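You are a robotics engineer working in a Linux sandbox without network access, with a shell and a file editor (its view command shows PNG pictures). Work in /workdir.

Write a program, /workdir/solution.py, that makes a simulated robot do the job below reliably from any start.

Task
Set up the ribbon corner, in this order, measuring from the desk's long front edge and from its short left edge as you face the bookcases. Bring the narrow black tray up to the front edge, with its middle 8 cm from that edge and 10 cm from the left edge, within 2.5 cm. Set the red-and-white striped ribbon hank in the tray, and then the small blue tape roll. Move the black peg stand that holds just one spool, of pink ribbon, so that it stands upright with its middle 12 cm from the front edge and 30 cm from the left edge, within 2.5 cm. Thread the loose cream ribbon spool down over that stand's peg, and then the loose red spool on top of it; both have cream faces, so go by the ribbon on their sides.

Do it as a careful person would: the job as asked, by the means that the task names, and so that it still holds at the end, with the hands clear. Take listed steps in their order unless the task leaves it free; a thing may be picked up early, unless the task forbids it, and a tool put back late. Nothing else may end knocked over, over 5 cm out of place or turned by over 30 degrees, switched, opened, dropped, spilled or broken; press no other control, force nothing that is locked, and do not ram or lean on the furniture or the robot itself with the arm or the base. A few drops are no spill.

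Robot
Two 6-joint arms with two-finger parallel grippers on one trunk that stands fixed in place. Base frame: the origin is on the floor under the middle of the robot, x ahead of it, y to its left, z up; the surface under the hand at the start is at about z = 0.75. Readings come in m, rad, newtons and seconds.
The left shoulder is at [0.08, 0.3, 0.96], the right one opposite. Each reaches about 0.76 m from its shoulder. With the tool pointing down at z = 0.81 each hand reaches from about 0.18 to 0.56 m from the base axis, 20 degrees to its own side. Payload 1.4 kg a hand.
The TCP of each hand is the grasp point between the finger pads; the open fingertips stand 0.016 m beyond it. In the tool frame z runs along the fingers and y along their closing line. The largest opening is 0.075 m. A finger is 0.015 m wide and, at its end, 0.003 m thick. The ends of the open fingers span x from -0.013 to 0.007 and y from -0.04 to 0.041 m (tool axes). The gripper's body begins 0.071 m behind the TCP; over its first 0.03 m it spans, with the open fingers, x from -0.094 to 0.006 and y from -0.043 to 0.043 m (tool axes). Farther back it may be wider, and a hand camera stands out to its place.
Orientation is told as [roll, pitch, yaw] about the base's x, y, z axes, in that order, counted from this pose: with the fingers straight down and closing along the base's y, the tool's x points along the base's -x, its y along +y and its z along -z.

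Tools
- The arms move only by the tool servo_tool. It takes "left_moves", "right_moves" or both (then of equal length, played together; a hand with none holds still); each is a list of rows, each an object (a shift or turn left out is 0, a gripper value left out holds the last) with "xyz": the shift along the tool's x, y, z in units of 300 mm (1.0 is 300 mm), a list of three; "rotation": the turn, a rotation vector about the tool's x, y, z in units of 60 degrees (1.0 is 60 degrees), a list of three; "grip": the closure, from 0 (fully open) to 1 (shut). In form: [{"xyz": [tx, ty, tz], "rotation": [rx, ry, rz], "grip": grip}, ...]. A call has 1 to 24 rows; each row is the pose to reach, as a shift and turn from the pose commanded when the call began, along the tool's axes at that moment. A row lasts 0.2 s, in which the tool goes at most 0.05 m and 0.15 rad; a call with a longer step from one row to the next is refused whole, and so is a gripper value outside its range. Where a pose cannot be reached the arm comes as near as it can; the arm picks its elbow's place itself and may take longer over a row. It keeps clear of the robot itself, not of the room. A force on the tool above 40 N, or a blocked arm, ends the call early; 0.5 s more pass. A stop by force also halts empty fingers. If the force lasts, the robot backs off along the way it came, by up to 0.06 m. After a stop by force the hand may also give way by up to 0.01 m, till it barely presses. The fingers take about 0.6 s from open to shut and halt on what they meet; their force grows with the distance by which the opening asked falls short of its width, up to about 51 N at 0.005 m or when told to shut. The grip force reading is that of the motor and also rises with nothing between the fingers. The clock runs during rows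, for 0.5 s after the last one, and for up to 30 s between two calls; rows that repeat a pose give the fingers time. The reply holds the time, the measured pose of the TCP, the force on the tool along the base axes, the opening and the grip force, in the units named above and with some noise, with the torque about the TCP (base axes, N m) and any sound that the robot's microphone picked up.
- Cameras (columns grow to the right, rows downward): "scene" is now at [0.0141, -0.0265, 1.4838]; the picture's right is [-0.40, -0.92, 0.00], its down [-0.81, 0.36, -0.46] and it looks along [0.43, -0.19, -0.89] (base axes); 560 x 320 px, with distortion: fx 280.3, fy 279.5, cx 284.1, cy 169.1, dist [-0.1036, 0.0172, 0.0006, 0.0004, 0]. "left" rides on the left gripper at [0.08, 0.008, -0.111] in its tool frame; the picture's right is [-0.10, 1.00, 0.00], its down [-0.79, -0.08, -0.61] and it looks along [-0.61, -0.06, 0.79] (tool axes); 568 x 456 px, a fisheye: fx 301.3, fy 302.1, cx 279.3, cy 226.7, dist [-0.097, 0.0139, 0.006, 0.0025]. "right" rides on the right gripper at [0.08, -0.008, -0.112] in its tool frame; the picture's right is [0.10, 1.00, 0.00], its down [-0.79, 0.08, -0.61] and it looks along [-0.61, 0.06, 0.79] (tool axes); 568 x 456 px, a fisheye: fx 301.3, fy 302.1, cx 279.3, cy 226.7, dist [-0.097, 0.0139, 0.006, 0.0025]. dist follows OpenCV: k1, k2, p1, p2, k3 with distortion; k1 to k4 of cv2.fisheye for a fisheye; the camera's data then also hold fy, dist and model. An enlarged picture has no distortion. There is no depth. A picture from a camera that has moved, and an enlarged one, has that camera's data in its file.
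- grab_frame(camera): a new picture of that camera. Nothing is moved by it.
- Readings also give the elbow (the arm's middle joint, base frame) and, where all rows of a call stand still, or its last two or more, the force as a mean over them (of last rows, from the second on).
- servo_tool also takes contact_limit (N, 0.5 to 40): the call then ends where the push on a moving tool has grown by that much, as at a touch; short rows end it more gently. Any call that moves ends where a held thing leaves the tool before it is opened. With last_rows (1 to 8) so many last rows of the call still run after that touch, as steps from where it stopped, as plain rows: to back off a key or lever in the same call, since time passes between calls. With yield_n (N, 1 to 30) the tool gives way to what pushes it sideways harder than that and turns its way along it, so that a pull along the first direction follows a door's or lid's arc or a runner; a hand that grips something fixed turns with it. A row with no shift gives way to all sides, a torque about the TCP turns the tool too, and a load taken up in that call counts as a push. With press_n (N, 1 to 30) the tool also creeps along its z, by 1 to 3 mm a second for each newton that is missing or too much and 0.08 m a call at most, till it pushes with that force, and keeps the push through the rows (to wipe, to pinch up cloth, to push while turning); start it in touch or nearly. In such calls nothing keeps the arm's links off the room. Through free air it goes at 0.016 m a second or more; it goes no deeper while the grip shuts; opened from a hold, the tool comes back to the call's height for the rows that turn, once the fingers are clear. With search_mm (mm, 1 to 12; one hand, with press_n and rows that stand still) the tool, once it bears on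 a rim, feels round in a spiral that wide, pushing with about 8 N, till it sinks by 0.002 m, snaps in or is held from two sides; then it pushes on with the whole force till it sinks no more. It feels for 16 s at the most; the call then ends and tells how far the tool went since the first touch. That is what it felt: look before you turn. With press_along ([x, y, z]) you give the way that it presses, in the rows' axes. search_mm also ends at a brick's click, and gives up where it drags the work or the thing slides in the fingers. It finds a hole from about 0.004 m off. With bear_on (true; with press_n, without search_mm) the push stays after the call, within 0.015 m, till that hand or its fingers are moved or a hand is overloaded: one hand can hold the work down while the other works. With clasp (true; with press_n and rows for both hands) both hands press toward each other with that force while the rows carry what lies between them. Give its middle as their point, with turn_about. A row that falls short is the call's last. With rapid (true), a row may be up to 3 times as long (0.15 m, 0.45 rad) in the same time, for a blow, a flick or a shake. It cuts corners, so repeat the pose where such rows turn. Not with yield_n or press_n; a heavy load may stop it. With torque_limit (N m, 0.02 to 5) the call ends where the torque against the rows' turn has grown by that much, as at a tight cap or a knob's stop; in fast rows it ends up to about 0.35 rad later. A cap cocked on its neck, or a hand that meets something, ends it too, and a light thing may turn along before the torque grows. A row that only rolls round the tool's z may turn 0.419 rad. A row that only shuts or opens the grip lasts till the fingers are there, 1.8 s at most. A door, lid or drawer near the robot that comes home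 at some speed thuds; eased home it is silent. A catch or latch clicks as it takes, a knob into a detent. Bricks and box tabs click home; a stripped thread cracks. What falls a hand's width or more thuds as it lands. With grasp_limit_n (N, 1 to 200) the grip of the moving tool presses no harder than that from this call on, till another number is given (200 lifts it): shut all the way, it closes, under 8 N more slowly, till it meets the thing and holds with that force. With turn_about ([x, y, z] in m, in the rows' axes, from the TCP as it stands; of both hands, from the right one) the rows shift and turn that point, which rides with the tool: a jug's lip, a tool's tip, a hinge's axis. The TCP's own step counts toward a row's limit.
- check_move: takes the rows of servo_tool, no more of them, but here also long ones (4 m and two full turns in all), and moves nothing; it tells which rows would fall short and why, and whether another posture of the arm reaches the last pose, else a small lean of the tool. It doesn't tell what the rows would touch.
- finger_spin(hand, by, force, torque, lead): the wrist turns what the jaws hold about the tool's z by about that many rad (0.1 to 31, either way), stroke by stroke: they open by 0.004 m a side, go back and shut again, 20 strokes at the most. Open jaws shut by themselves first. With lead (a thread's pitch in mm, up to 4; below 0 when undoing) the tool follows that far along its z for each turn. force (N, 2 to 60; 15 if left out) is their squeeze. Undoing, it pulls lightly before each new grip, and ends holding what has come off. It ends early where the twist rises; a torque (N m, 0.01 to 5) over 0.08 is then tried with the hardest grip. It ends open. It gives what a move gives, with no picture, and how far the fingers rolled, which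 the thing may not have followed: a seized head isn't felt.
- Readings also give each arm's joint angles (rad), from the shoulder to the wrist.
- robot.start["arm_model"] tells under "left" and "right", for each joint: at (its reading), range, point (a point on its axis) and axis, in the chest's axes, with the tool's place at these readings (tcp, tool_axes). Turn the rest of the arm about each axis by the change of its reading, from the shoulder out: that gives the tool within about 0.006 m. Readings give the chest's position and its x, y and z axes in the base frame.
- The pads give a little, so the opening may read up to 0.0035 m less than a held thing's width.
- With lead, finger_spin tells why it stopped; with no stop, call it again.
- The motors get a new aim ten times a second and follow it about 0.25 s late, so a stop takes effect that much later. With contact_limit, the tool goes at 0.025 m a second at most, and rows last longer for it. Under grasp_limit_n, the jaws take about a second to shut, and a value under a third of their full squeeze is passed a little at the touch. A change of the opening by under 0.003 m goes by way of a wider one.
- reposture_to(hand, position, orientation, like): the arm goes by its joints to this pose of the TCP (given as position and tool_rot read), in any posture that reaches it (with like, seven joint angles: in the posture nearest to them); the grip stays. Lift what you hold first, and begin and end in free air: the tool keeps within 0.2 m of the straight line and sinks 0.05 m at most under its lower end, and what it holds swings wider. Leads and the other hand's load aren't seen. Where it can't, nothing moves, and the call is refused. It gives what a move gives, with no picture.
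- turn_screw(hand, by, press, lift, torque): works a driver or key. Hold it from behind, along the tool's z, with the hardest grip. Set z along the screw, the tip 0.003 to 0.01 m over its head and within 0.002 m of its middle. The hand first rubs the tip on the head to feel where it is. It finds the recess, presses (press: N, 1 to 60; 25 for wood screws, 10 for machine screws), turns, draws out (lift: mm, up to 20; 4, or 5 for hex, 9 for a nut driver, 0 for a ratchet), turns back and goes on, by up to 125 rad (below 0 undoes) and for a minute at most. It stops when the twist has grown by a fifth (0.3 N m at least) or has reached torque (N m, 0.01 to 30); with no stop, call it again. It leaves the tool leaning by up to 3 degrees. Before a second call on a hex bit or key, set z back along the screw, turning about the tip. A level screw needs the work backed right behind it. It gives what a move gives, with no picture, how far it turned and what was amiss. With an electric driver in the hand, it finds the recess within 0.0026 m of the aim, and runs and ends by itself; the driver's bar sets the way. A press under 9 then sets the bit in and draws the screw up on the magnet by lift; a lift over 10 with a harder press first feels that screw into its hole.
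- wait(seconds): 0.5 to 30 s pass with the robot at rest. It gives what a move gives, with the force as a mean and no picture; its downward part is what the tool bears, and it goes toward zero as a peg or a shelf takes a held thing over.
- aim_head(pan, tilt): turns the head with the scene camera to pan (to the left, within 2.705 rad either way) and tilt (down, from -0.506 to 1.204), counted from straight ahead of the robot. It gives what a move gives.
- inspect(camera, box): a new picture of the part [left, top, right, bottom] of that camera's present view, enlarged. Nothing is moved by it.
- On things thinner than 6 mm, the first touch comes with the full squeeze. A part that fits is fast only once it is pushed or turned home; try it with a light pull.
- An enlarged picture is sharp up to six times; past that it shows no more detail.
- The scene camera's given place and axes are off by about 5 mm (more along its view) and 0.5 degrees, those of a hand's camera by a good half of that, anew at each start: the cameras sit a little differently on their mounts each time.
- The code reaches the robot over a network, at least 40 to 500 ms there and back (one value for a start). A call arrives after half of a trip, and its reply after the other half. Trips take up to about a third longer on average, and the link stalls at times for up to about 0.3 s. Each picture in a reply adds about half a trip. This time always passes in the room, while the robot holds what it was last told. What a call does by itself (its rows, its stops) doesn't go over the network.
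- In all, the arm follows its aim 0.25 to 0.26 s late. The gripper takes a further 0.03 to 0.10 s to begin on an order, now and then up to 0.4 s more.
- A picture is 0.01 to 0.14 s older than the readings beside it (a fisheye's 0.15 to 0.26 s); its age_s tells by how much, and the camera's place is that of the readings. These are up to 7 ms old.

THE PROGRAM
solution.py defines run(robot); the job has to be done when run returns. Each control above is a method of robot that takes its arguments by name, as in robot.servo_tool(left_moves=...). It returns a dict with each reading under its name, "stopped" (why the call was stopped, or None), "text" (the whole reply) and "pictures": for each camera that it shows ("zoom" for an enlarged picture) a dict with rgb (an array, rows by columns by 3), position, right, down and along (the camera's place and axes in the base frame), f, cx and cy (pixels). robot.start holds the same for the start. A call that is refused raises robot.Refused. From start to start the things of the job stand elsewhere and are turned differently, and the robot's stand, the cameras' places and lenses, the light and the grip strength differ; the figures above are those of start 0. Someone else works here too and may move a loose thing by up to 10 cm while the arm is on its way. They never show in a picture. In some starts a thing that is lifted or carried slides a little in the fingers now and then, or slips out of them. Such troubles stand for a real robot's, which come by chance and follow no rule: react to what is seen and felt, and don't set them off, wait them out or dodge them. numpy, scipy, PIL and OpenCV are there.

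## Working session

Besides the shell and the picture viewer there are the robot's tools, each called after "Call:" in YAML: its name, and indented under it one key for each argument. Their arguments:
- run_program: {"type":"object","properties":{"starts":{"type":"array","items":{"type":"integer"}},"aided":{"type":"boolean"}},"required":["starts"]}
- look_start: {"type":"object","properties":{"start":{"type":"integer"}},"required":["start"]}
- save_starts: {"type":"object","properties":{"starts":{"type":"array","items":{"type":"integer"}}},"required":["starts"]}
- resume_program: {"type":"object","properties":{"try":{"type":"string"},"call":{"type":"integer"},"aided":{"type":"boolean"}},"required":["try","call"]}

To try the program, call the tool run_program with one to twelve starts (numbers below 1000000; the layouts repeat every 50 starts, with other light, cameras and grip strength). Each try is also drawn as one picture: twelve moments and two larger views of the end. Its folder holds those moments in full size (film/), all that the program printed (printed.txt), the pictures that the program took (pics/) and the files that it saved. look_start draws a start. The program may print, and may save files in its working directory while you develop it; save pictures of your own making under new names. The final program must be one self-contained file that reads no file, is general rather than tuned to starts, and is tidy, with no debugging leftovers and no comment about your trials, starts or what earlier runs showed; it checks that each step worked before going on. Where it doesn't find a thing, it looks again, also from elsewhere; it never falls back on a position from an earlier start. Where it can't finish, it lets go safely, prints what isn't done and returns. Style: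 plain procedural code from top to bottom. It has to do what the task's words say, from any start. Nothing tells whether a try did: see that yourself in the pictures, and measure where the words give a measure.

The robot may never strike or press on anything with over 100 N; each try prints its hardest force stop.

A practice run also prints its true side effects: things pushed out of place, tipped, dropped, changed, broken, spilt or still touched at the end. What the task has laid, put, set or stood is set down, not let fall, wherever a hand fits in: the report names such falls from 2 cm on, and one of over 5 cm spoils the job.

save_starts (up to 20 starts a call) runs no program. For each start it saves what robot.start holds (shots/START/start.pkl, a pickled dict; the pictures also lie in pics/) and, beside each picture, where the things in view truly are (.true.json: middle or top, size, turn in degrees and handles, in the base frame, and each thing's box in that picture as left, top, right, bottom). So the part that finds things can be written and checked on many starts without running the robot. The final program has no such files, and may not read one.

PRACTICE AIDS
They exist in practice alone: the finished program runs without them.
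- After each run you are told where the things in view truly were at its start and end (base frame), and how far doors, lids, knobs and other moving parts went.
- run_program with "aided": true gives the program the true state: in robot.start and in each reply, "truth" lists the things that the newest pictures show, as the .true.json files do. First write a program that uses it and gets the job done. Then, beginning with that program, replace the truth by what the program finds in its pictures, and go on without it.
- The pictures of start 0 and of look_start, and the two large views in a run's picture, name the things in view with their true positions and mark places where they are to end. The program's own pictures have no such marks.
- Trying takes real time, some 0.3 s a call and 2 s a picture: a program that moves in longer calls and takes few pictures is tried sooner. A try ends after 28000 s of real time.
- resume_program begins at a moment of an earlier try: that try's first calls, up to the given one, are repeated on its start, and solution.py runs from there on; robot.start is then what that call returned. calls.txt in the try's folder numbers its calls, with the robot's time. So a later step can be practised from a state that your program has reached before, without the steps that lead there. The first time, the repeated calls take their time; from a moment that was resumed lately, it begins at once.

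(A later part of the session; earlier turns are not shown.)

```bash
cd /workdir && cat dev/p5_move.py dev/p1_geom.py
```

```text
# ---------------------------------------------------------------- moving

class Setback(Exception):
    """A step did not work out; the hands let go and the desk is looked at anew."""


def read_pose(reply, side):
    rotation = Rotation.from_euler("xyz", reply[f"{side}_tool_rot"]).as_matrix()
    return frame(rotation @ TOOL_DOWN, reply[f"{side}_position"])


def tool_pose(cell, side):
    return corrected(side, cell[side]["errors"], read_pose(cell["reply"], side))


def opening_of(cell, side):
    return cell["reply"][f"{side}_opening"]


def hand_in_room(cell, side):
    tool = tool_pose(cell, side)
    return [apply(tool, part) for part in finger_parts(opening_of(cell, side)) + HAND_PARTS[side]]


def thing_in_room(cell, name):
    return [apply(cell["things"][name], part) for part in thing_parts(name)]


def update_load(cell, side):
    """What a hand holds goes where the hand goes."""
    tool = tool_pose(cell, side)
    for name, in_hand in cell[side]["load"].items():
        cell["things"][name] = tool @ in_hand


def send(cell, side, rows, **options):
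    cell["reply"] = cell["robot"].servo_tool(**{f"{side}_moves": rows}, **options)
    update_load(cell, side)
    if cell["reply"]["stopped"]:
        raise Setback(f"the {side} hand was stopped: {cell['reply']['stopped']}")


def play(cell, side, poses):
    """Takes the tool through these poses, one row each. Each joint is led by as much as its friction holds back."""
    arm = cell[side]
    joints = first = joints_for(side, read_pose(cell["reply"], side))[0]
    here, lead, rows = inverse(pose_from_joints(side, joints + arm["lead"])), arm["lead"], []
    for pose in poses:
        change = joints_for(side, as_read(side, arm["errors"], pose)[0])[0] - joints
        joints, lead = joints + change, np.clip(lead + 6 * change, -FRICTION, FRICTION)
        step = here @ pose_from_joints(side, joints + lead)
        rows.append({"xyz": (step[:3, 3] / 0.3).tolist(), "rotation": (turn_vector(step[:3, :3]) * 3 / np.pi).tolist()})
    arm["lead"] = np.zeros(6)
    send(cell, side, rows + rows[-1:])
    reached = joints_for(side, read_pose(cell["reply"], side))[0]
    slid = (np.abs(reached - first) > 0.002) & (np.abs(lead) == FRICTION)
    arm["lead"] = np.where(slid, lead, np.clip(joints + lead - reached, -FRICTION, FRICTION))


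def set_opening(cell, side, opening):
    send(cell, side, [{"grip": float(np.clip(1 - opening / WIDE_OPEN, 0, 1))}], grasp_limit_n=GRIP_FORCE)


def within_reach(cell, side, pose):
    return corrected(side, cell[side]["errors"], as_read(side, cell[side]["errors"], pose)[0])


def move_to(cell, side, target, step=0.03):
    poses = poses_between(tool_pose(cell, side), target, step, 0.085)
    for first in range(0, len(poses), 23):
        play(cell, side, poses[first:first + 23])


def settle(cell, side, target, tolerance=0.001, tries=6):
    """Nudges the tool until it is there or something holds it up; returns how far it still is off."""
    target = within_reach(cell, side, target)
    for attempt in range(tries + 1):
        tool = tool_pose(cell, side)
        miss = target[:3, 3] - tool[:3, 3]
        twist = norm(turn_vector(target[:3, :3] @ tool[:3, :3].T))
        held_up = attempt > 0 and miss[2] < -0.0015 and cell["reply"][f"{side}_wrist_force"][2] > 6
        if attempt == tries or held_up or (norm(miss * [1, 1, 0.6]) < tolerance and twist < 20 * tolerance):
            note(f"  settle {side} n={attempt} miss={np.round(miss * 1e3, 1)} twist={np.degrees(twist):.1f}")  #DEV
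            return miss
        move_to(cell, side, target, 0.01)


def lower(cell, side, target):
    """Goes slowly down to a pose; says whether it got there or something holds the tool up."""
    move_to(cell, side, target, 0.005)
    held_up = tool_pose(cell, side)[2, 3] - within_reach(cell, side, target)[2, 3]
    note(f"  lower {side} miss={np.round((target - tool_pose(cell, side))[:3, 3] * 1e3, 1)} F={cell['reply'][side + '_wrist_force']}")  #DEV
    return held_up < 0.0035


# ---------------------------------------------------------------- keeping clear

def room_around(cell, points, ignoring=()):
    """How near the points come to the things, to the parcels and to the robot's trunk."""
    gaps = [distance_to(name, pose, points) for name, pose in cell["things"].items() if name not in ignoring]
    gaps.append(np.min(points[:, 0] - np.where(points[:, 2] < 0.88, 0.16, 0.125)))
    on_desk = apply(inverse(cell["desk"]), points)
    to_parcels = sample(cell["parcels"], np.column_stack([-on_desk[:, 1], on_desk[:, 0]]) / 0.01)
    gaps.append(np.min(np.maximum(to_parcels, on_desk[:, 2] - PARCEL_HEIGHT)))
    return min(gaps)


def route_room(cell, side, stops, least):
    """The narrowest gap on the way through these stops; gives up once it is under the least."""
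    arm = cell[side]
    points = np.vstack(finger_parts(opening_of(cell, side)) + HAND_PARTS[side]
                       + [apply(in_hand, part) for name, in_hand in arm["load"].items() for part in thing_parts(name)])
    other_hand = cKDTree(np.vstack(hand_in_room(cell, other(side))))
    narrowest = np.inf
    for pose in stops[:1] + [pose for a, b in zip(stops, stops[1:]) for pose in poses_between(a, b, 0.02, 0.15)]:
        reading, room = as_read(side, arm["errors"], pose)
        placed = apply(corrected(side, arm["errors"], reading), points)
        narrowest = min(narrowest, room + 0.04, room_around(cell, placed, arm["load"]), placed[:, 2].min() - DESK_Z,
                        other_hand.query(placed[::4], distance_upper_bound=0.1)[0].min() - 0.02)
        if narrowest < least:
            break
    return narrowest


def travel(cell, side, target):
    """Goes up, across and down to a pose; a load is carried as low as the way allows."""
    start = tool_pose(cell, side)
    wanted = 0.02 if cell[side]["has looked"] else 0.04
    first, last = hand_numbers(start), hand_numbers(target)
    middle, aside = (first + last)[:2] / 2, unit(np.cross(UP, last[:3] - first[:3]))[:2]
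    detours = [middle + aside * offset for offset in (0, -0.07, 0.07, -0.14, 0.14)] + [(first[0], last[1]), (last[0], first[1])]
    routes = []
    for rise, via in product(np.arange(0, 0.24, 0.015), detours):
        z = max(first[2], last[2]) + rise
        stops = [hand_pose([*place, z], *angles) for place, angles in
                 ((first[:2], first[3:]), (via, (first + last)[3:] / 2), (last[:2], last[3:]))]
        on_desk = apply(inverse(cell["desk"]), stops[1][:3, 3])
        if via is detours[0] or not cell[side]["load"] or (on_desk[0] > 0.04 and on_desk[1] < -0.04):
            length = norm(via - first[:2]) + norm(via - last[:2])
            routes.append((length + rise * (4.0 if cell[side]["load"] else 0.7), stops[::2] if via is detours[0] else stops))
    best_cost, best = np.inf, None
    for cost, stops in sorted(routes, key=lambda route: route[0]):
        if cost >= best_cost:
            break
        least = max(0.003, wanted * (1 - np.sqrt(min(best_cost - cost, 2.0) / 2.0)))
        room = route_room(cell, side, stops, least)
        if room >= least:
            best_cost, best = cost + 2.0 * max(0, 1 - room / wanted) ** 2, stops
    if best is None:
        raise Setback(f"there is no clear way for the {side} hand")
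    note(f" travel {side} to {np.round(last, 3)} z={best[0][2, 3]:.3f} stops={len(best)} cost={best_cost:.2f}")  #DEV
    for stop in best + [target]:
        tool = tool_pose(cell, side)
        if norm(stop[:3, 3] - tool[:3, 3]) > 0.004 or norm(stop[:3, :3] - tool[:3, :3]).max() > 0.03:
            move_to(cell, side, stop, 0.02 if cell[side]["load"] else 0.03)


def park(cell, side):
    if norm(tool_pose(cell, side)[:3, 3] - PARKED[side]) > 0.04:
        travel(cell, side, hand_pose(PARKED[side]))


"""Sets up the ribbon corner: tray, hank, tape roll, peg stand and two spools."""
from functools import partial
from itertools import product

import cv2
import numpy as np
from scipy.spatial import cKDTree
from scipy.spatial.transform import Rotation

UP = np.array([0.0, 0.0, 1.0])
TOOL_DOWN = np.diag([-1.0, 1.0, -1.0])
DESK_Z = 0.75

# Places on the desk count from its front left corner: x away from the front edge, y to the left.
GOALS = {"tray": (0.08, -0.10), "stand": (0.12, -0.30)}
WORK_AREA = (0.58, 0.66)
LOOKOUTS = ((0.05, -0.12), (0.05, -0.4), (0.2, -0.12), (0.2, -0.4))
SPOOLS = ("cream spool", "red spool")
NAMES = ("tray", "hank", "roll", "stand", *SPOOLS)
PARCEL_HEIGHT = 0.22
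ROUNDS = 10

# Sizes of the things, in metres.
TRAY_SIZE = np.array([0.0557, 0.135, 0.0165])
TRAY_FLOOR, TRAY_WALL, TRAY_DIVIDER = 0.004, 0.003, 0.0224
HANK_SIZE = np.array([0.047, 0.027, 0.015])
HANK_ROUNDING, STRIPE_WIDTH, STRIPE_START, STRIPE_SLANT = 0.0042, 0.00618, -0.0191, 0.21
ROLL_RADIUS, ROLL_BORE, ROLL_HEIGHT = 0.018, 0.01224, 0.01625
SPOOL_RADIUS, SPOOL_BORE, SPOOL_HEIGHT, RIBBON_RADIUS = 0.034, 0.0054, 0.023, 0.032
PEG_RADIUS, STAND_HEIGHT, STAND_FOOT = 0.004, 0.14, 0.008
STACK_BASE = STAND_FOOT + SPOOL_HEIGHT
TRAY_CORNER, TRAY_UNDER, TRAY_LIP = 0.008, 0.0045, 0.0008


# ---------------------------------------------------------------- geometry

def norm(v):
    return np.linalg.norm(v, axis=-1)


def unit(v):
    return v / np.maximum(norm(v), 1e-12)[..., None]


def turn(vector):
    return Rotation.from_rotvec(vector).as_matrix()


def turn_vector(matrix):
    return Rotation.from_matrix(matrix).as_rotvec()


def turn_onto(a, b):
    """The shortest rotation that takes direction a to direction b."""
    axis = np.cross(a, b)
    return turn(unit(axis) * np.arctan2(norm(axis), a @ b))


def angle_between(a, b):
    return np.arctan2(norm(np.cross(a, b)), a @ b)


def frame(rotation, position):
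    result = np.eye(4)
    result[:3, :3], result[:3, 3] = rotation, position
    return result


def upright(position, yaw=0.0):
    return frame(turn(UP * yaw), position)


def yaw_of(pose):
    return np.arctan2(pose[1, 0] - pose[0, 1], pose[0, 0] + pose[1, 1])


def shifted(pose, shift):
    return frame(pose[:3, :3], pose[:3, 3] + shift)


def inverse(pose):
    return frame(pose[:3, :3].T, -pose[:3, :3].T @ pose[:3, 3])


def apply(pose, points):
    return np.asarray(points) @ pose[:3, :3].T + pose[:3, 3]


def ring(radius, z, count=48):
    a = (np.arange(count) + 0.5) * 2 * np.pi / count
    return np.column_stack([radius * np.cos(a), radius * np.sin(a), np.full(count, z)])


def rounded_outline(half_x, half_y, radius, z):
    circle = ring(radius, z, 24)
    return circle + np.sign(circle) * [half_x - radius, half_y - radius, 0]


# ---------------------------------------------------------------- cameras

def camera_axes(view):
    return np.array([view["right"], view["down"], view["along"]])


def moved_view(view, pose):
    right, down, along = camera_axes(view) @ pose[:3, :3].T
    return dict(view, position=apply(pose, view["position"]), right=right, down=down, along=along)


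def project(view, points):
    local = (np.asarray(points, float) - view["position"]) @ camera_axes(view).T
    x, y, z = local[..., 0], local[..., 1], local[..., 2]
    if view.get("model") == "fisheye":
        off_axis = np.maximum(np.hypot(x, y), 1e-12)
        a = np.arctan2(off_axis, z)
        gain = a * np.polyval([*view["dist"][::-1], 1.0], a * a) / off_axis
        x, y = x * gain, y * gain
    else:
        x, y = x / np.maximum(z, 1e-3), y / np.maximum(z, 1e-3)
        if view.get("model") == "radial":
            k1, k2, p1, p2, k3 = view["dist"]
            r2 = x * x + y * y
            gain = np.polyval([k3, k2, k1, 1.0], r2)
            x, y = (x * gain + 2 * p1 * x * y + p2 * (r2 + 2 * x * x),
                    y * gain + p1 * (r2 + 2 * y * y) + 2 * p2 * x * y)
    return np.stack([view["f"] * x + view["cx"], view.get("fy", view["f"]) * y + view["cy"]], -1)


def sight_line(view, pixel):
    """The direction in which a pixel looks."""
    matrix = np.array([[view["f"], 0, view["cx"]], [0, view.get("fy", view["f"]), view["cy"]], [0, 0, 1.0]])
    pixel = np.array([[pixel]], float)
    if view.get("model") == "fisheye":
        xy = cv2.fisheye.undistortPoints(pixel, matrix, np.array(view["dist"], float))
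    else:
        xy = cv2.undistortPoints(pixel, matrix, np.array(view.get("dist", np.zeros(5)), float))
    return unit(np.append(xy.ravel(), 1.0) @ camera_axes(view))


def point_at_height(view, pixel, z):
    ray = sight_line(view, pixel)
    return view["position"] + ray * (z - view["position"][2]) / min(ray[2], -1e-3)


def sample(image, pixels):
    pixels = np.asarray(pixels, np.float32)
    grid = pixels.reshape(pixels.shape[0], -1, 2)
    values = cv2.remap(image, grid[..., 0], grid[..., 1], cv2.INTER_LINEAR, borderMode=cv2.BORDER_REPLICATE)
    return values.reshape(pixels.shape[:-1] + image.shape[2:])


def in_picture(view, pixels, border=2):
    height, width = view["rgb"].shape[:2]
    return np.all((pixels >= border) & (pixels <= [width - 1 - border, height - 1 - border]), axis=-1)


def hide(view, parts):
    """Marks the pixels that these convex parts cover, so that no edge is sought there."""
    for points in parts:
        points = points[(points - view["position"]) @ view["along"] > 0.01]
        if len(points) > 2:
            hull = cv2.convexHull(np.clip(project(view, points), -5000, 5000).round().astype(np.int32))
            cv2.fillConvexPoly(view["hidden"], hull, 1)
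            cv2.polylines(view["hidden"], [hull], True, 1, 5)
```

```bash
cd /workdir && cat dev/p6_look.py dev/p4_arm.py
```

```text
# ---------------------------------------------------------------- looking

def learn_mount(arm, view, outline):
    """Finds how a hand's camera sits on its mount from the fingers in its picture; the clearest picture counts."""
    mount, share, _ = fit(view, lambda eye: outline, np.eye(4), 0.005, 0.004, 0.004, 0.004, 0.004)
    if share > arm["mount share"]:
        arm["mount"], arm["mount share"] = mount, share
        note(f"   mount {np.round(mount[:3, 3] * 1e3, 2)} share {share:.2f}")  #DEV


def take_picture(cell, camera, around=None):
    """A new picture, enlarged to the given points if any, with the hands marked as hidden."""
    if around is None:
        picture = cell["robot"].grab_frame(camera=camera)["pictures"][camera]
    else:
        lens = cell["scene lens"] if camera == "scene" else moved_view(cell[camera]["lens"], tool_pose(cell, camera))
        size = np.array(lens["rgb"].shape[1::-1])
        pixels = np.clip(project(lens, around), 0, size)
        form = size / size[1] if camera == "scene" else np.ones(2)
        half = form * np.clip(np.max(np.ptp(pixels, axis=0) / form) / 2 + 4, size[1] / 12, size[1] / 2 - 1)
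        middle = np.clip((pixels.min(0) + pixels.max(0)) / 2, half, size - half)
        box = [int(value) for value in (*(middle - half), *(middle + half))]
        picture = cell["robot"].inspect(camera=camera, box=box)["pictures"]["zoom"]
    view = prepared(picture)
    if camera != "scene":
        lens = cell[camera]["lens"]
        reading = frame(camera_axes(view).T, view["position"]) @ inverse(frame(camera_axes(lens).T, lens["position"]))
        if around is None and opening_of(cell, camera) > WIDE_OPEN - 0.0005:
            learn_mount(cell[camera], moved_view(view, inverse(reading)), finger_edges(camera))
        view["tool"] = corrected(camera, cell[camera]["errors"], reading)
        view = moved_view(view, view["tool"] @ inverse(reading @ cell[camera]["mount"]))
        hide(view, [apply(view["tool"], part) for part in finger_parts(opening_of(cell, camera)) + HAND_PARTS[camera][:2]])
    for side in SHOULDERS:
        if side != camera:
            hide(view, hand_in_room(cell, side))
    return view


def surroundings(cell, name):
    points = np.vstack(thing_in_room(cell, name))
    return points + 0.008 * unit(points - points.mean(0))


def riders_on(cell, name):
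    """The things that go along when this one is moved."""
    things = cell["things"]
    if name == "tray":
        return [rider for rider in ("hank", "roll") if rider in things and lies_in(things["tray"], things[rider][:3, 3])]
    return [rider for rider in things if name == "stand" and is_threaded(things, rider)]


def record(cell, name, pose):
    """Notes a thing as resting at a pose, on the desk or in the tray."""
    things, kind = cell["things"], kind_of(name)
    floor = TRAY_FLOOR if kind in ("hank", "roll") and lies_in(things.get("tray"), pose[:3, 3]) else 0.0
    pose = upright([*pose[:2, 3], DESK_Z + floor + REST_HEIGHT[kind]], yaw_of(pose) if kind in ("tray", "hank") else 0.0)
    for rider in riders_on(cell, name) if name in things else []:
        things[rider] = pose @ inverse(things[name]) @ things[rider]
    things[name] = pose


def follow(cell, view, name, reach, tilt=0.08, height=0.02, shown=0.25):
    """Seeks a known thing near its last pose if enough of it is shown; returns its pose and covariance, or None."""
    kind, pose = kind_of(name), cell["things"][name]
    view = dict(view, hidden=view["hidden"].copy())
    covers = [*cell["left"]["load"], *cell["right"]["load"]] if name not in (*cell["left"]["load"], *cell["right"]["load"]) else []
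    for cover in covers + (riders_on(cell, name) if name == "tray" else []):
        hide(view, thing_in_room(cell, cover))
    shape = shapes_of(kind, pose[:3, 3], cell["things"])[0]
    if len(edges_in_view(view, shape, pose)[0]) < shown * len(shape(apply(inverse(pose), view["position"]))):
        return None
    pose, share, covariance = match(view, kind, [pose], reach, cell["things"], tilt, height)
    snap(view, kind, pose, f"{name} {share:.2f}")  #DEV
    return (pose, covariance) if share > GOOD_SHARE[kind] else None


def learn_errors(cell, side, reading, sightings):
    """Corrects an arm's joint errors by the known things that its camera sees (a Kalman filter)."""
    arm = cell[side]
    joints = joints_for(side, reading)[0]
    drift = 0.003 ** 2 + (0.012 * np.minimum(np.abs(joints - arm["joints"]), 1.0)) ** 2
    arm["spread"] = arm["spread"] + np.diag([*drift, 0.001 ** 2, 0.001 ** 2, 0.0003 ** 2])
    arm["joints"] = joints
    tool = corrected(side, arm["errors"], reading)
    for name in sorted(sightings, key=lambda name: norm((tool @ sightings[name][0] - cell["things"][name])[:2, 3])):
        (in_tool, covariance), known = sightings[name], cell["things"][name]
        seen = corrected(side, arm["errors"], reading) @ in_tool
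        nudged = [corrected(side, arm["errors"] + 1e-4 * one, reading) @ in_tool for one in np.eye(9)]
        slopes = np.array([[*turn_vector(pose[:3, :3] @ seen[:3, :3].T), *(pose - seen)[:3, 3]] for pose in nudged]).T / 1e-4
        misfit = np.array([*turn_vector(turn_onto(seen[:3, 2], UP)), *(known - seen)[:3, 3]])
        tilt = 0.06 if name in ("hank", "roll") else 0.01
        noise = covariance + np.diag([tilt, tilt, 1.0, 0.002, 0.002, 0.001]) ** 2
        expected = slopes @ arm["spread"] @ slopes.T + noise
        for rows in ([0, 1, 3, 4, 5], [0, 1, 5]):
            weights = np.linalg.inv(expected[np.ix_(rows, rows)])
            if misfit[rows] @ weights @ misfit[rows] < 20:
                gain = arm["spread"] @ slopes[rows].T @ weights
                arm["errors"] = arm["errors"] + gain @ misfit[rows]
                arm["spread"] = arm["spread"] - gain @ slopes[rows] @ arm["spread"]
                arm["has looked"] = True
                break
        note(f"   {name}: tilt {np.round(np.degrees(misfit[:2]), 1)} pos {np.round(misfit[3:] * 1e3, 1)} rows={len(rows)} chi={misfit[rows] @ weights @ misfit[rows]:.0f}")  #DEV


def look(cell, side, wanted=None, closely=False):
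    """Measures the resting things that a hand's camera sees, or just one enlarged; says if the wanted one is there."""
    arm, things = cell[side], cell["things"]
    view = take_picture(cell, side, surroundings(cell, wanted) if closely else None)
    reading = as_read(side, arm["errors"], view["tool"])[0]
    sightings = {}
    for name in [wanted] if closely else list(things):
        resting = name not in (*arm["load"], *cell[other(side)]["load"]) and not is_threaded(things, name)
        if resting and norm(things[name][:3, 3] - view["position"]) < (0.27 if name in ("hank", "roll") else 0.4):
            reach = 0.008 if closely else 0.02 if arm["has looked"] else 0.035
            result = follow(cell, view, name, reach, shown=0.25 if name == wanted else 0.7)
            if result:
                sightings[name] = (inverse(view["tool"]) @ result[0], result[1])
                note(f"   rel {name} {np.round(sightings[name][0][:3, 3] * 1e3, 1)} zoom={closely}")  #DEV
    learn_errors(cell, side, reading, sightings)
    for name in sorted(sightings, key=lambda name: name != "tray"):
        if name == wanted or norm(sightings[name][0][:3, 3]) < 0.12:
            record(cell, name, corrected(side, arm["errors"], reading) @ sightings[name][0])
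    update_load(cell, side)
    note(f"  look {side}: {list(sightings)} errors {np.round(np.degrees(arm['errors'][:6]), 1)} {np.round(arm['errors'][6:] * 1e3, 1)}")  #DEV
    return wanted in sightings


def slide_between_pads(before, after):
    """The change from one pose in the hand to another, as far as the flat pads allow it."""
    rotation = turn(turn_vector(after[:3, :3] @ before[:3, :3].T) * [0, 1, 0])
    return frame(rotation, (after[:3, 3] - rotation @ before[:3, 3]) * [1, 0, 1])


def look_at_load(cell, side):
    """Measures in an enlarged picture how the load sits between the fingers."""
    arm = cell[side]
    name = next(iter(arm["load"]))
    for _ in range(2):
        view = take_picture(cell, side, surroundings(cell, name))
        result = follow(cell, view, name, 0.012)
        if result:
            slide = slide_between_pads(arm["load"][name], inverse(view["tool"]) @ result[0])
            note(f"   in hand {name}: {np.round(((slide @ arm['load'][name]) - arm['load'][name])[:3, 3] * 1e3, 1)} rot {np.round(np.degrees(turn_vector(slide[:3, :3])), 1)} at {np.round((inverse(view['tool']) @ result[0])[:3, 3] * 1e3, 1)}")  #DEV
            arm["load"] = {carried: slide @ in_hand for carried, in_hand in arm["load"].items()}
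            return update_load(cell, side)
    raise Setback(f"the {name} is not seen between the fingers")


def spool_name(cell, view, pose):
    """Which spool this is, by the ribbon on its side."""
    redness = ribbon_redness(view, pose)
    if "tool" not in view and (redness is None or 0.04 < redness < 0.25):
        view = take_picture(cell, "scene", apply(pose, thing_parts("spool")[0]))
        redness = ribbon_redness(view, fit(view, spool_edges, pose, tilt=0.01, height=0.002)[0])
    note(f"  redness {redness}")  #DEV
    if redness is None or 0.07 < redness < 0.2:
        return None
    return "red spool" if redness > 0.1 else "cream spool"


def seek(cell, view, missing):
    """Searches a picture for the missing things and strikes those that it finds off the list."""
    things = cell["things"]
    leeway = (0.06, 0.02) if "tool" in view else (0.01, 0.002)
    for kind in ("tray", "stand", "roll", "hank", "spool"):
        if not any(kind_of(name) == kind for name in missing):
            continue
        unknown = dict(view, hidden=view["hidden"].copy())
        for name in things:
            if name not in missing and name != "tray" and not is_threaded(things, name):
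                hide(unknown, thing_in_room(cell, name))
        for pose in search(unknown, kind, cell["desk"], things, *leeway):
            snap(view, kind, pose, f"found {kind}")  #DEV
            name = spool_name(cell, view, pose) if kind == "spool" else kind
            if name in missing:
                record(cell, name, pose)
                missing.remove(name)


def count_stack(cell):
    """Sees by the height of the top face how many of the loose spools are on the stand."""
    things = cell["things"]
    view = take_picture(cell, "scene", apply(things["stand"], np.vstack([ring(0.05, 0.0), ring(0.05, 0.1)])))
    seats = [shifted(things["stand"], UP * (STACK_BASE + (level - 0.5) * SPOOL_HEIGHT)) for level in range(3)]
    shares = [fit(view, spool_edges, seat, 0.003, 0.01, 0.001, 0.001, 0.001)[1] for seat in seats]
    snap(view, "spool", seats[np.argmax(shares)], f"stack {np.round(shares, 2)}")  #DEV
    for level, name in enumerate(SPOOLS, 1) if max(shares) > GOOD_SHARE["spool"] else []:
        if level <= np.argmax(shares):
            things[name] = seats[level]
        elif is_threaded(things, name):
            del things[name]


def work_area(cell, xs=(-0.06, WORK_AREA[0] - 0.06), ys=(0.05, 0.04 - WORK_AREA[1])):
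    return apply(cell["desk"], [[x, y, 0.0] for x in xs for y in ys])


def survey(cell):
    """Finds all things anew: from the head, then in closer pictures, then with the hands' cameras."""
    for side in SHOULDERS:
        park(cell, side)
    view = take_picture(cell, "scene", work_area(cell))
    things, missing = cell["things"], []
    for name in NAMES:
        if name == SPOOLS[0] and "stand" not in missing and any(is_threaded(things, spool) for spool in SPOOLS):
            count_stack(cell)
        if not is_threaded(things, name):
            result = name in things and follow(cell, view, name, 0.02, 0.01, 0.002)
            if result:
                record(cell, name, result[0])
            else:
                missing.append(name)
    seek(cell, view, missing)
    for xs, ys in product(((-0.03, 0.2), (0.15, 0.4), (0.33, WORK_AREA[0])), ((0.03, -0.38), (-0.3, -WORK_AREA[1]))):
        if missing:
            seek(cell, take_picture(cell, "scene", work_area(cell, xs, ys)), missing)
    for x, y in LOOKOUTS:
        if missing:
            side = "left" if y > -0.25 else "right"
            travel(cell, side, hand_pose(apply(cell["desk"], [x, y, 0.17]), 0.0, 0.3))
            look(cell, side)
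            seek(cell, take_picture(cell, side), missing)
            park(cell, side)
    for name in missing:
        things.pop(name, None)
    note_things(cell)  #DEV


def get_bearings(cell):
    """Clears the view, turns the head to the desk and finds its corner and the parcels on it."""
    for side in SHOULDERS:
        move_to(cell, side, shifted(tool_pose(cell, side), UP * 0.04))
        move_to(cell, side, hand_pose(PARKED[side]))
    for pan, tilt in ((0.0, 1.0), (0.25, 1.15), (-0.25, 0.9)):
        cell["reply"] = cell["robot"].aim_head(pan=pan, tilt=tilt)
        view = cell["scene lens"] = take_picture(cell, "scene")
        cell["desk"] = find_desk(view)
        if cell["desk"] is not None:
            closer = find_desk(take_picture(cell, "scene", work_area(cell, (-0.08, 0.42), (0.06, -0.45))))
            note(f"desk raw {cell['desk'][:2, 3]} {yaw_of(cell['desk']):.3f} closer {None if closer is None else (closer[:2, 3], round(yaw_of(closer), 3))}")  #DEV
            if closer is not None and norm(closer[:3, 3] - cell["desk"][:3, 3]) < 0.025:
                cell["desk"] = closer
            cell["parcels"] = find_parcels(view, cell["desk"])
            return
    raise Setback("the desk's corner was not found")


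# ---------------------------------------------------------------- the arms

SHOULDERS = {"left": np.array([0.06, 0.3, 0.96]), "right": np.array([0.06, -0.3, 0.96])}
SHOULDER_AHEAD, UPPER_ARM, FOREARM, WRIST = 0.02, 0.264, 0.2522, 0.074
WRIST_IN_TOOL = np.array([-0.0434, 0.0, -0.1666])
JOINT_LOW = np.array([-2.5, -1.5, -0.2, -1.29, -1.53, -2.05])
JOINT_HIGH = np.array([2.5, 2.05, 2.8, 1.77, 1.53, 2.05])
FRICTION = np.radians([0.06, 0.58, 0.24, 0.12, 0.19, 0.1])
LONGEST_REACH = 0.5135
WIDE_OPEN, GRIP_FORCE = 0.075, 35
PARKED = {"left": np.array([0.33, 0.43, 0.92]), "right": np.array([0.33, -0.43, 0.92])}


def other(side):
    return "left" if side == "right" else "right"


def hand_pose(position, yaw=0.0, pitch=0.0, lean=0.0):
    """The tool with its fingers down, swung forward by the pitch and then turned by the yaw."""
    return frame(Rotation.from_euler("ZXY", [yaw, lean, -pitch]).as_matrix() @ TOOL_DOWN, position)


def hand_numbers(pose):
    yaw, lean, pitch = Rotation.from_matrix(pose[:3, :3] @ TOOL_DOWN).as_euler("ZXY")
    return np.array([*pose[:3, 3], yaw, -pitch, lean])


def poses_between(start, end, step, turn_step):
    first, last = hand_numbers(start), hand_numbers(end)
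    count = int(max(norm(last[:3] - first[:3]) / step, norm(last[3:] - first[3:]) / turn_step)) + 1
    return [hand_pose(numbers[:3], *numbers[3:]) for numbers in np.linspace(first, last, count + 1)[1:]]


def pose_from_joints(side, joints):
    swing, shoulder, elbow, nod, lean, roll = joints
    slopes = np.cumsum([shoulder, elbow, nod])
    lengths = np.array([UPPER_ARM, FOREARM, WRIST])
    wrist = turn(UP * swing) @ [SHOULDER_AHEAD + lengths @ np.sin(slopes), 0, lengths @ np.cos(slopes)]
    rotation = turn(UP * swing) @ Rotation.from_euler("YXZ", [slopes[2] - np.pi, lean, roll]).as_matrix() @ TOOL_DOWN
    return frame(rotation, SHOULDERS[side] + wrist - rotation @ WRIST_IN_TOOL)


def joints_for(side, pose):
    """The joint angles for a tool pose, and how much farther the arm could stretch there."""
    wrist = apply(pose, WRIST_IN_TOOL) - SHOULDERS[side]
    swing = np.arctan2(wrist[1], wrist[0])
    tilt, lean, roll = Rotation.from_matrix(turn(-UP * swing) @ pose[:3, :3] @ TOOL_DOWN).as_euler("YXZ")
    ahead = np.hypot(wrist[0], wrist[1]) - SHOULDER_AHEAD + WRIST * np.sin(tilt)
    above = wrist[2] + WRIST * np.cos(tilt)
    reach = np.hypot(ahead, above)
    elbow = np.arccos((min(reach, LONGEST_REACH) ** 2 - UPPER_ARM ** 2 - FOREARM ** 2) / (2 * UPPER_ARM * FOREARM))
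    shoulder = np.arctan2(ahead, above) - np.arctan2(FOREARM * np.sin(elbow), UPPER_ARM + FOREARM * np.cos(elbow))
    return np.array([swing, shoulder, elbow, tilt + np.pi - shoulder - elbow, lean, roll]), LONGEST_REACH - reach


def corrected(side, errors, reading):
    """Where the tool truly is, given the errors of the arm's six joints and of its place."""
    joints = joints_for(side, reading)[0]
    change = pose_from_joints(side, joints + errors[:6]) @ inverse(pose_from_joints(side, joints))
    return shifted(change @ reading, errors[6:])


def as_read(side, errors, pose):
    """What the readings say when the tool is truly at this pose, and the room that the joints have left."""
    joints, stretch = joints_for(side, shifted(pose, -errors[6:]))
    joints = joints - errors[:6]
    room = min(stretch, 0.1 * np.min(np.minimum(joints - JOINT_LOW, JOINT_HIGH - joints)))
    return pose_from_joints(side, joints), room


# ---------------------------------------------------------------- what takes up room

BODIES = {"tray": [(TRAY_SIZE / 2, TRAY_CORNER, 0.0)],
          "hank": [(HANK_SIZE / 2, HANK_ROUNDING, 0.0)],
          "roll": [(np.array([ROLL_RADIUS, ROLL_RADIUS, ROLL_HEIGHT / 2]), ROLL_RADIUS, 0.0)],
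          "spool": [(np.array([SPOOL_RADIUS, SPOOL_RADIUS, SPOOL_HEIGHT / 2]), SPOOL_RADIUS, 0.0)],
          "stand": [(np.array([SPOOL_RADIUS, SPOOL_RADIUS, STACK_BASE / 2]), SPOOL_RADIUS, STACK_BASE / 2),
                    (np.array([PEG_RADIUS, PEG_RADIUS, STAND_HEIGHT / 2]), PEG_RADIUS, STAND_HEIGHT / 2)]}


def block(first, last, counts):
    """Points on the skin of a block between two rectangles, each given as x, x, y, y, z."""
    u, v, w = np.meshgrid(*(np.linspace(0, 1, count) for count in counts), indexing="ij")
    skin = (u % 1 == 0) | (v % 1 == 0) | (w % 1 == 0)
    x0, x1, y0, y1, z = (np.array(first) + w[skin][:, None] * np.subtract(last, first)).T
    return np.column_stack([x0 + u[skin] * (x1 - x0), y0 + v[skin] * (y1 - y0), z])


def finger_parts(opening):
    inner = opening / 2
    finger = np.vstack([block((-0.007, 0.007, inner, inner + 0.003, 0.016), (-0.03, 0.007, inner, inner + 0.008, -0.004), (4, 2, 4)),
                        block((-0.04, 0.007, inner, inner + 0.011, -0.012), (-0.094, 0.007, inner, inner + 0.025, -0.053), (8, 2, 5)),
                        block((-0.094, 0.007, inner, inner + 0.025, -0.06), (-0.094, 0.007, inner, inner + 0.025, -0.07), (8, 2, 2))])
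    return [finger, finger * [1, -1, 1]]


def hand_parts(side):
    """The gripper's body, its motor and wrist, the camera's stalk and the camera, in the tool's frame."""
    y = 0.008 if side == "left" else -0.008
    return [block((-0.094, 0.006, -0.05, 0.05, -0.066), (-0.094, 0.006, -0.05, 0.05, -0.1), (10, 10, 4)),
            np.vstack([ring(0.036, z, 18) + [WRIST_IN_TOOL[0], 0, 0] for z in np.arange(-0.11, -0.26, -0.013)]),
            block((-0.01, 0.07, y - 0.01, y + 0.01, -0.113), (-0.01, 0.07, y - 0.01, y + 0.01, -0.135), (8, 3, 3)),
            block((0.07, 0.096, y - 0.013, y + 0.013, -0.108), (0.07, 0.098, y - 0.013, y + 0.013, -0.136), (3, 3, 3))]


HAND_PARTS = {side: hand_parts(side) for side in SHOULDERS}


def thing_parts(name):
    parts = []
    for half, radius, middle in BODIES[kind_of(name)]:
        outline = rounded_outline(half[0], half[1], radius, 0.0)
        sides = np.linspace(outline, np.roll(outline, 1, axis=0), 1 if half[1] == radius else 10, endpoint=False)
        outline = sides.reshape(-1, 3)[::1 if half[1] == radius else 2]
        parts.append(np.vstack([outline + UP * z for z in np.linspace(middle - half[2], middle + half[2], 2 + int(half[2] / 0.01))]))
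    return parts


def distance_to(name, pose, points):
    """How near the points come to a thing."""
    local = apply(inverse(pose), points)
    nearest = np.inf
    for half, radius, middle in BODIES[kind_of(name)]:
        beyond = np.maximum(np.abs(local - UP * middle) - half + [radius, radius, 0], 0)
        beside = np.maximum(np.hypot(beyond[:, 0], beyond[:, 1]) - radius, 0)
        nearest = min(nearest, np.hypot(beside, beyond[:, 2]).min())
    return nearest
```

```bash
cd /workdir && cat dev/p7_plan.py dev/p3_find.py dev/devlog.py dev/build.py
```

```text
# ---------------------------------------------------------------- choosing a grip

def grip_at(spot, yaw, pitch):
    """The tool with its fingertips round a spot, their lowest corner at the spot's height."""
    pose = hand_pose(np.zeros(3), yaw, pitch)
    tips = apply(pose, [[x, 0, 0.016] for x in (0.007 * np.clip(pitch / 0.5, -1, 1), -0.007, 0.007)])
    return shifted(pose, spot - np.array([*tips[0, :2], tips[:, 2].min()]))


def grips_for(name):
    """Ways to hold a thing: the tool's pose in its frame, the width held, the opening before, a cost."""
    kind = kind_of(name)
    low = 0.003 - REST_HEIGHT[kind]
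    forward = np.radians([0, 15, 28, 38, 45, 50])
    around = np.radians(np.arange(0, 360, 15))
    along, across = (0.0, np.pi), (np.pi / 2, -np.pi / 2)
    if kind == "tray":
        end = TRAY_SIZE[1] / 2 - TRAY_WALL / 2
        ways = [([0, 0, low], across, forward[:3], TRAY_SIZE[0], WIDE_OPEN, 0.0)]
        ways += [([x, y, low + TRAY_FLOOR], along, forward, TRAY_WALL, 0.026, 0.6 + 20 * abs(x))
                 for x in (-0.01, 0.0, 0.01) for y in (-end, end)]
    elif kind == "hank":
        ways = [([0, 0, low], along, forward, HANK_SIZE[1], 0.046, 0.0), ([0, 0, low], across, forward, HANK_SIZE[0], 0.066, 0.5)]
    elif kind == "roll":
        ways = [([0, 0, low], around, forward, 2 * ROLL_RADIUS, 0.054, 0.0)]
    elif kind == "spool":
        ways = [([0, 0, low], around, [-0.35, -0.28, *forward[:5]], 2 * SPOOL_RADIUS, WIDE_OPEN, 0.0)]
    else:
        ways = [([0, 0, STAND_HEIGHT - 0.035], around, forward[1:], 2 * PEG_RADIUS, 0.04, 0.0)]
    return [{"tool": grip_at(spot, yaw, pitch), "width": width, "opening": opening, "cost": cost + max(pitch, 0) ** 2}
            for spot, yaws, pitches, width, opening, cost in ways for yaw in yaws for pitch in pitches]


def posture_cost(cell, side, tool, opening, touched, rise=0.025):
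    """How awkward a pose is for an arm; infinite where it is out of reach or something is in the way."""
    room = min(as_read(side, cell[side]["errors"], shifted(tool, UP * z))[1] for z in (0.0, rise))
    if room < 0:
        return np.inf
    fingers = np.vstack(finger_parts(opening))
    body = apply(tool, np.vstack(HAND_PARTS[side] + [fingers[fingers[:, 2] < -0.04]]))
    gap = min(room_around(cell, apply(tool, fingers), touched), room_around(cell, body, touched[:1]),
              room_around(cell, body[:-np.sum(fingers[:, 2] < -0.04)], touched[:1]), body[:, 2].min() - DESK_Z - 0.003)
    if gap < 0.004:
        return np.inf
    return 3 * max(0, 1 - room / 0.035) ** 2 + 4 * max(0, 1 - gap / 0.022) ** 2


def plan_transfer(cell, name, goals, extra_cost=None, support=None, rise=0.025):
    """The best hand, grip and goal for moving a thing in one go, or None; goals are (pose, cost)."""
    thing = cell["things"][name]
    picks = [(grip["cost"] + posture_cost(cell, side, thing @ grip["tool"], grip["opening"], [name]), side, grip)
             for side in SHOULDERS for grip in grips_for(name)]
    best_cost, best, known = np.inf, None, {}
    for pick_cost, side, grip in sorted(picks, key=lambda pick: pick[0]):
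        if pick_cost >= best_cost:
            break
        for goal, goal_cost in goals:
            tool = goal @ grip["tool"]
            goal_cost += extra_cost(cell, side, tool, grip["width"]) if extra_cost else 0.0
            if pick_cost + goal_cost >= best_cost:
                continue
            key = (side, *np.round(tool[:3].ravel(), 4))
            if key not in known:
                known[key] = posture_cost(cell, side, tool, min(grip["width"] + 0.01, WIDE_OPEN), [name, support], rise)
            twist = abs(hand_numbers(tool)[3] - hand_numbers(thing @ grip["tool"])[3])
            cost = pick_cost + goal_cost + known[key] + 0.1 * twist
            if cost < best_cost:
                best_cost, best = cost, dict(grip, name=name, side=side, goal=goal, cost=cost)
    note(f" plan {name}: cost {best_cost:.2f} " + ("" if best is None else f"{best['side']} pick {np.round(hand_numbers(thing @ best['tool']), 3)} place {np.round(hand_numbers(best['goal'] @ best['tool']), 3)} width {best['width']}"))  #DEV
    return best


def turned_goals(name, pose, cost=0.0):
    """A goal in all the turns that come to the same for this thing."""
    yaws = (0, 180) if name in ("tray", "hank") else np.arange(0, 360, 15)
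    return [(pose @ upright(np.zeros(3), yaw), cost) for yaw in np.radians(yaws)]


def goal_pose(cell, name):
    return cell["desk"] @ upright([*GOALS[name], REST_HEIGHT[name]])


def free_spots(cell, name):
    """Handy places on the desk to set a thing aside, clear of the other things and of their goals."""
    outline = np.vstack(thing_parts(name))
    carried = [name, *riders_on(cell, name)]
    spots = []
    for x, y in product(np.arange(0.07, 0.33, 0.03), np.arange(-0.53, -0.05, 0.03)):
        pose = cell["desk"] @ upright([x, y, REST_HEIGHT[kind_of(name)]])
        points = apply(pose, outline)
        gaps = [distance_to(placed, goal_pose(cell, placed), points) for placed in GOALS if placed != name]
        gap = min(*gaps, room_around(cell, points, carried), -apply(inverse(cell["desk"]), points)[:, 1].max())
        shift = norm(pose[:2, 3] - cell["things"][name][:2, 3])
        if gap > 0.02:
            spots.append((pose, 30 * max(0, 0.06 - gap) + 2 * shift + 8 * abs(pose[0, 3] - 0.43)))
    spots = sorted(spots, key=lambda spot: spot[1])[:8]
    yaws = (0, 30, -30, 60, -60) if name in ("tray", "hank") else (0,)
    return [goal for (pose, cost), yaw in product(spots, np.radians(yaws))
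            for goal in turned_goals(name, pose @ upright(np.zeros(3), yaw), cost + 2 * abs(yaw))]


# ---------------------------------------------------------------- finding things in a picture

REST_HEIGHT = {"tray": TRAY_SIZE[2] / 2, "hank": HANK_SIZE[2] / 2, "roll": ROLL_HEIGHT / 2,
               "spool": SPOOL_HEIGHT / 2, "stand": 0.0}
GOOD_SHARE = {"tray": 0.6, "hank": 0.5, "roll": 0.6, "spool": 0.55, "stand": 0.6}


def kind_of(name):
    return name.split()[-1]


def lies_in(tray, position):
    return tray is not None and np.all(np.abs(apply(inverse(tray), position)) < TRAY_SIZE / 2 + [0, 0, 0.008])


def is_threaded(things, name):
    return (name in SPOOLS and name in things and "stand" in things
            and norm(things[name][:2, 3] - things["stand"][:2, 3]) < 0.012 and things[name][2, 3] > DESK_Z + STACK_BASE)


def shapes_of(kind, position, things):
    """The shapes that a kind of thing may show at a position among these things."""
    if kind == "stand":
        threaded = sum(is_threaded(things, name) for name in SPOOLS)
        return [partial(bare_stand_edges, threaded=threaded) if threaded else stand_edges]
    shapes = {"tray": [tray_edges], "roll": [roll_edges], "spool": [spool_edges],
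              "hank": [partial(hank_edges, slant=slant) for slant in (STRIPE_SLANT, -STRIPE_SLANT)]}[kind]
    return [upper_part(shape) for shape in shapes] if kind != "tray" and lies_in(things.get("tray"), position) else shapes


def match(view, kind, guesses, reach, things, tilt=0.08, height=0.02):
    """The best fit of a kind of thing within reach of the guesses, as pose, share and covariance."""
    results = []
    for shape in shapes_of(kind, guesses[0][:3, 3], things):
        guess = slide_to_match(view, shape, guesses, reach)
        if height < 0.01:
            guess = frame(guess[:3, :3], point_at_height(view, project(view, guess[:3, 3]), guesses[0][2, 3]))
        result = fit(view, shape, guess, min(reach, 0.006), tilt, height, spin=0.3 if kind in ("tray", "hank") else 0.001)
        results.append((result[1] - 0.6 * abs(yaw_of(result[0] @ inverse(guess))), result))
    return max(results, key=lambda result: result[0])[1]


def likeness(view, kind, spots):
    """How much the picture looks as if such a thing stood at each of these spots."""
    def layer(which, offsets):
        pixels = project(view, spots[:, None] + offsets)
        usable = in_picture(view, pixels) & (sample(view["hidden"], pixels) == 0)
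        return sample(view["layers"], pixels)[..., which] * usable

    if kind == "tray":
        return np.clip(layer(DARK, np.vstack([ring(0.01, 0.0, 4), ring(0.022, 0.0, 8)])) - 0.55, 0, 0.2).mean(1)
    if kind == "roll":
        return np.clip(layer(BLUE, ring(0.015, ROLL_HEIGHT / 2, 12)), 0, 0.25).mean(1)
    if kind == "hank":
        red = np.clip(layer(RED, np.vstack([ring(r, HANK_SIZE[2] / 2, 9) for r in (0.005, 0.012)])), 0, 0.4)
        return red.mean(1) * red.std(1) * 4
    if kind == "spool":
        top = SPOOL_HEIGHT / 2
        return layer(DARK, ring(0.002, top, 4)).mean(1) - np.sort(layer(DARK, ring(0.014, top, 10)), 1)[:, -2]
    heights = np.linspace(0.045, 0.13, 7)[:, None] * UP
    across = 0.011 * unit(np.cross(UP, view["position"] - spots))[:, None]
    beside = np.maximum(layer(DARK, heights + across), layer(DARK, heights - across))
    foot = layer(DARK, ring(0.02, STAND_FOOT + SPOOL_HEIGHT, 8))
    tip = layer(DARK, np.array([[0, 0, STAND_HEIGHT + 0.02]]))[:, 0]
    return np.clip(layer(DARK, heights) - beside, 0, 0.5).mean(1) - 0.3 * np.clip(np.median(foot, 1), 0, 1) - 0.05 * tip


def search(view, kind, desk, things, tilt=0.01, height=0.002):
    """The poses of the things of a kind that rest on the desk's left end, best first."""
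    xs, ys = np.arange(0.0, WORK_AREA[0], 0.004), np.arange(-WORK_AREA[1], 0.0, 0.004)
    grid = np.stack([*np.meshgrid(xs, ys, indexing="ij"), np.full((len(xs), len(ys)), REST_HEIGHT[kind])], -1)
    spots = apply(desk, grid.reshape(-1, 3))
    scores = likeness(view, kind, spots)
    if kind in ("tray", "hank", "roll"):
        scores = cv2.GaussianBlur(scores.reshape(len(xs), len(ys)), (0, 0), 5 if kind == "tray" else 1.5).ravel()
    yaws = {"tray": [np.arange(-90, 90, 7.5)], "hank": [np.arange(0, 180, 12), np.arange(180, 360, 12)]}.get(kind, [[0]])
    found = []
    for _ in range(8 if kind == "spool" else 4):
        spot = spots[np.argmax(scores)]
        if scores.max() < 0.02:
            break
        scores[norm(spots - spot) < (0.06 if kind == "tray" else 0.03)] = 0
        reach = 0.045 if kind == "tray" else 0.014
        results = [match(view, kind, [upright(spot, yaw) for yaw in np.radians(group)], reach, things, tilt, height)
                   for group in yaws]
        pose, share, _ = max(results, key=lambda result: result[1])
        if share > GOOD_SHARE[kind] and all(norm(pose[:3, 3] - rival[:3, 3]) > 0.02 for _, rival in found):
            found.append((share, pose))
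    return [pose for _, pose in sorted(found, key=lambda result: -result[0])]


def ribbon_redness(view, pose):
    """How red the side of a spool is against its face, or None if the side doesn't show."""
    eye = apply(inverse(pose), view["position"])
    top = SPOOL_HEIGHT / 2 * np.sign(eye[2])
    side = np.vstack([ring(RIBBON_RADIUS, z * top) for z in (-0.6, -0.3, 0.0, 0.3)])
    crossing = side + (eye - side) * ((top - side[:, 2]) / (eye[2] - side[:, 2]))[:, None]
    facing = np.sum(unit(side * [1, 1, 0]) * (eye - side), 1) > 0
    pixels = project(view, apply(pose, side[facing & (norm(crossing[:, :2]) > SPOOL_RADIUS + 0.0015)]))
    if len(pixels) < 10 or not in_picture(view, pixels).all():
        return None
    rgb = view["rgb"].astype(np.float32)
    ribbon = np.median(sample(rgb, pixels), axis=0) + 1
    face = np.median(sample(rgb, project(view, apply(pose, ring(0.02, top)))), axis=0) + 1
    return np.log(ribbon[0] / ribbon[1]) - np.log(face[0] / face[1])


def top_view(view, image, origin, xs, ys):
    """The picture laid out on the desk's plane, over a grid in the origin's frame, and where it shows."""
    grid = np.stack([*np.meshgrid(xs, ys, indexing="ij"), np.zeros((len(xs), len(ys)))], -1)
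    pixels = project(view, apply(origin, grid))
    return sample(image, pixels), in_picture(view, pixels) & (sample(view["hidden"], pixels) == 0)


def sharp_lines(strip, shown):
    """How sharply the colour changes from row to row of a top view; soft shadows count little."""
    strip = cv2.blur(strip, (9, 1))
    bend = norm(3 * (strip[8:-4] - strip[4:-8]) - (strip[12:] - strip[:-12])) * shown[12:] * shown[:-12]
    return np.pad(bend, ((6, 6), (0, 0)))


def find_desk(view):
    """The desk's frame: origin at the front left corner, x away from the front edge, y to the left."""
    colours = cv2.GaussianBlur(np.log(view["rgb"] + np.float32(8)), (0, 0), 0.6)
    best, origin = 0.0, None
    xs, ys = np.arange(0.36, 0.7, 0.005), np.arange(0.05, 0.5, 0.001)
    for angle in np.radians(np.arange(-10, 10.1, 0.25)):
        strip, shown = top_view(view, colours, upright(DESK_Z * UP, angle), xs, ys)
        scores = np.percentile(sharp_lines(strip.swapaxes(0, 1), shown.T), 35, axis=1)
        if scores.max() > max(best, 0.08):
            best, origin = scores.max(), upright(DESK_Z * UP, angle) @ upright([0, ys[np.argmax(scores)], 0])
    if origin is None:
        return None
    xs = np.arange(0.08, 0.56, 0.001)
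    strip, shown = top_view(view, colours, origin, xs, np.arange(-0.009, 0.0095, 0.001))
    left_edge = np.minimum(sharp_lines(strip.swapaxes(0, 1), shown.T).max(0), 0.5 * best)
    lines = np.zeros(len(xs))
    for angle in np.radians(np.arange(-1, 1.1, 0.25)):
        strip, shown = top_view(view, colours, origin @ upright([0, 0, 0], angle), xs, np.arange(-0.42, -0.01, 0.005))
        lines = np.maximum(lines, np.percentile(sharp_lines(strip, shown), 35, axis=1))
    # Floor boards and patches of sun run like the front edge too: it is the innermost line that ends the left one.
    for row in range(len(xs) - 41, 45, -1):
        if lines[row] > 0.06 and lines[row] == lines[row - 4:row + 5].max():
            if lines[row] > 0.25 or left_edge[row - 45:row - 15].mean() < 0.6 * left_edge[row:row + 40].mean():
                return origin @ upright([xs[row], 0, 0])
    return None


def find_parcels(view, desk):
    """How far each centimetre of the desk lies from the tall pink parcels."""
    xs, ys = np.arange(0.0, 0.9, 0.01), -np.arange(0.0, 0.9, 0.01)
    layers, shown = top_view(view, view["layers"] / np.maximum(view["light"], 0.1)[..., None], desk, xs, ys)
    pink = shown & (layers[..., DARK] < 2.0) & (layers[..., RED] > 0.14) & (layers[..., RED] + layers[..., BLUE] > -0.06)
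    pink = cv2.morphologyEx(pink.astype(np.uint8), cv2.MORPH_OPEN, np.ones((5, 5), np.uint8))
    return 0.01 * cv2.distanceTransform(1 - pink, cv2.DIST_L2, 5) - 0.025


import time as _time
_DEV = {"log": open("dev_log.txt", "w"), "n": 0, "cell": None, "t0": _time.time()}
np.set_printoptions(precision=4, suppress=True, linewidth=200)
def note(text):
    cell = _DEV["cell"]
    _DEV["log"].write(f"{cell['reply'].get('t', 0) if cell else 0:6.1f} {text}\n"); _DEV["log"].flush()
def note_things(cell):
    for name, pose in cell["things"].items():
        note(f"  = {name} {np.round(pose[:3, 3], 4)} yaw {np.degrees(yaw_of(pose)):.1f} rel {np.round(apply(inverse(cell['desk']), pose[:3, 3])[:2], 4)}")
def snap(view, kind, pose, text, shape=None):
    key = id(view["rgb"])
    if _DEV.get("key") != key:
        _DEV["n"] += 1; _DEV["key"] = key; _DEV["keep"] = view["rgb"]; _DEV["line"] = 0
        _DEV["im"] = view["rgb"][..., ::-1].copy()
        cv2.putText(_DEV["im"], f"{_DEV['n']} t={_DEV['cell']['reply'].get('t', 0):.0f}", (3, _DEV["im"].shape[0] - 5), 0, 0.5, (0, 255, 255), 1)
    if _DEV.get("dump", True) and "tool" in view and "dist" not in view:
        import pickle
        pickle.dump(({k: v for k, v in view.items() if k not in ("layers", "light")}, kind, pose, dict(_DEV["cell"]["things"])), open(f"view_{_DEV['n']:03d}.pkl", "wb"))
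    im = _DEV["im"]
    for u in edges_in_view(view, shape or shapes_of(kind, pose[:3, 3], _DEV["cell"]["things"])[0], pose)[1][::2]:
        cv2.circle(im, tuple(int(a) for a in np.round(u * 16)), 12, (0, 255, 0), -1, cv2.LINE_AA, 4)
    _DEV["line"] += 1
    cv2.putText(im, text, (3, 14 * _DEV["line"]), 0, 0.45, (0, 0, 0), 3); cv2.putText(im, text, (3, 14 * _DEV["line"]), 0, 0.45, (0, 255, 255), 1)
    cv2.imwrite(f"snap_{_DEV['n']:03d}.jpg", im)
    note(f"    snap {_DEV['n']} {text}")


import sys,re
final = len(sys.argv)>1 and sys.argv[1]=='final'
parts=['p1_geom','p2_fit','p3_find','p4_arm']+([] if final else ['devlog'])+['p5_move','p6_look','p7_plan','p8_task']
src=''.join(open(f'/workdir/dev/{p}.py').read().rstrip('\n')+'\n\n\n' for p in parts).rstrip('\n')+'\n'
if final: src=''.join(l for l in src.splitlines(True) if not l.rstrip().endswith('#DEV'))
open('/workdir/solution.py','w').write(src)
compile(src,'solution.py','exec'); print(len(src.splitlines()),'lines')
```

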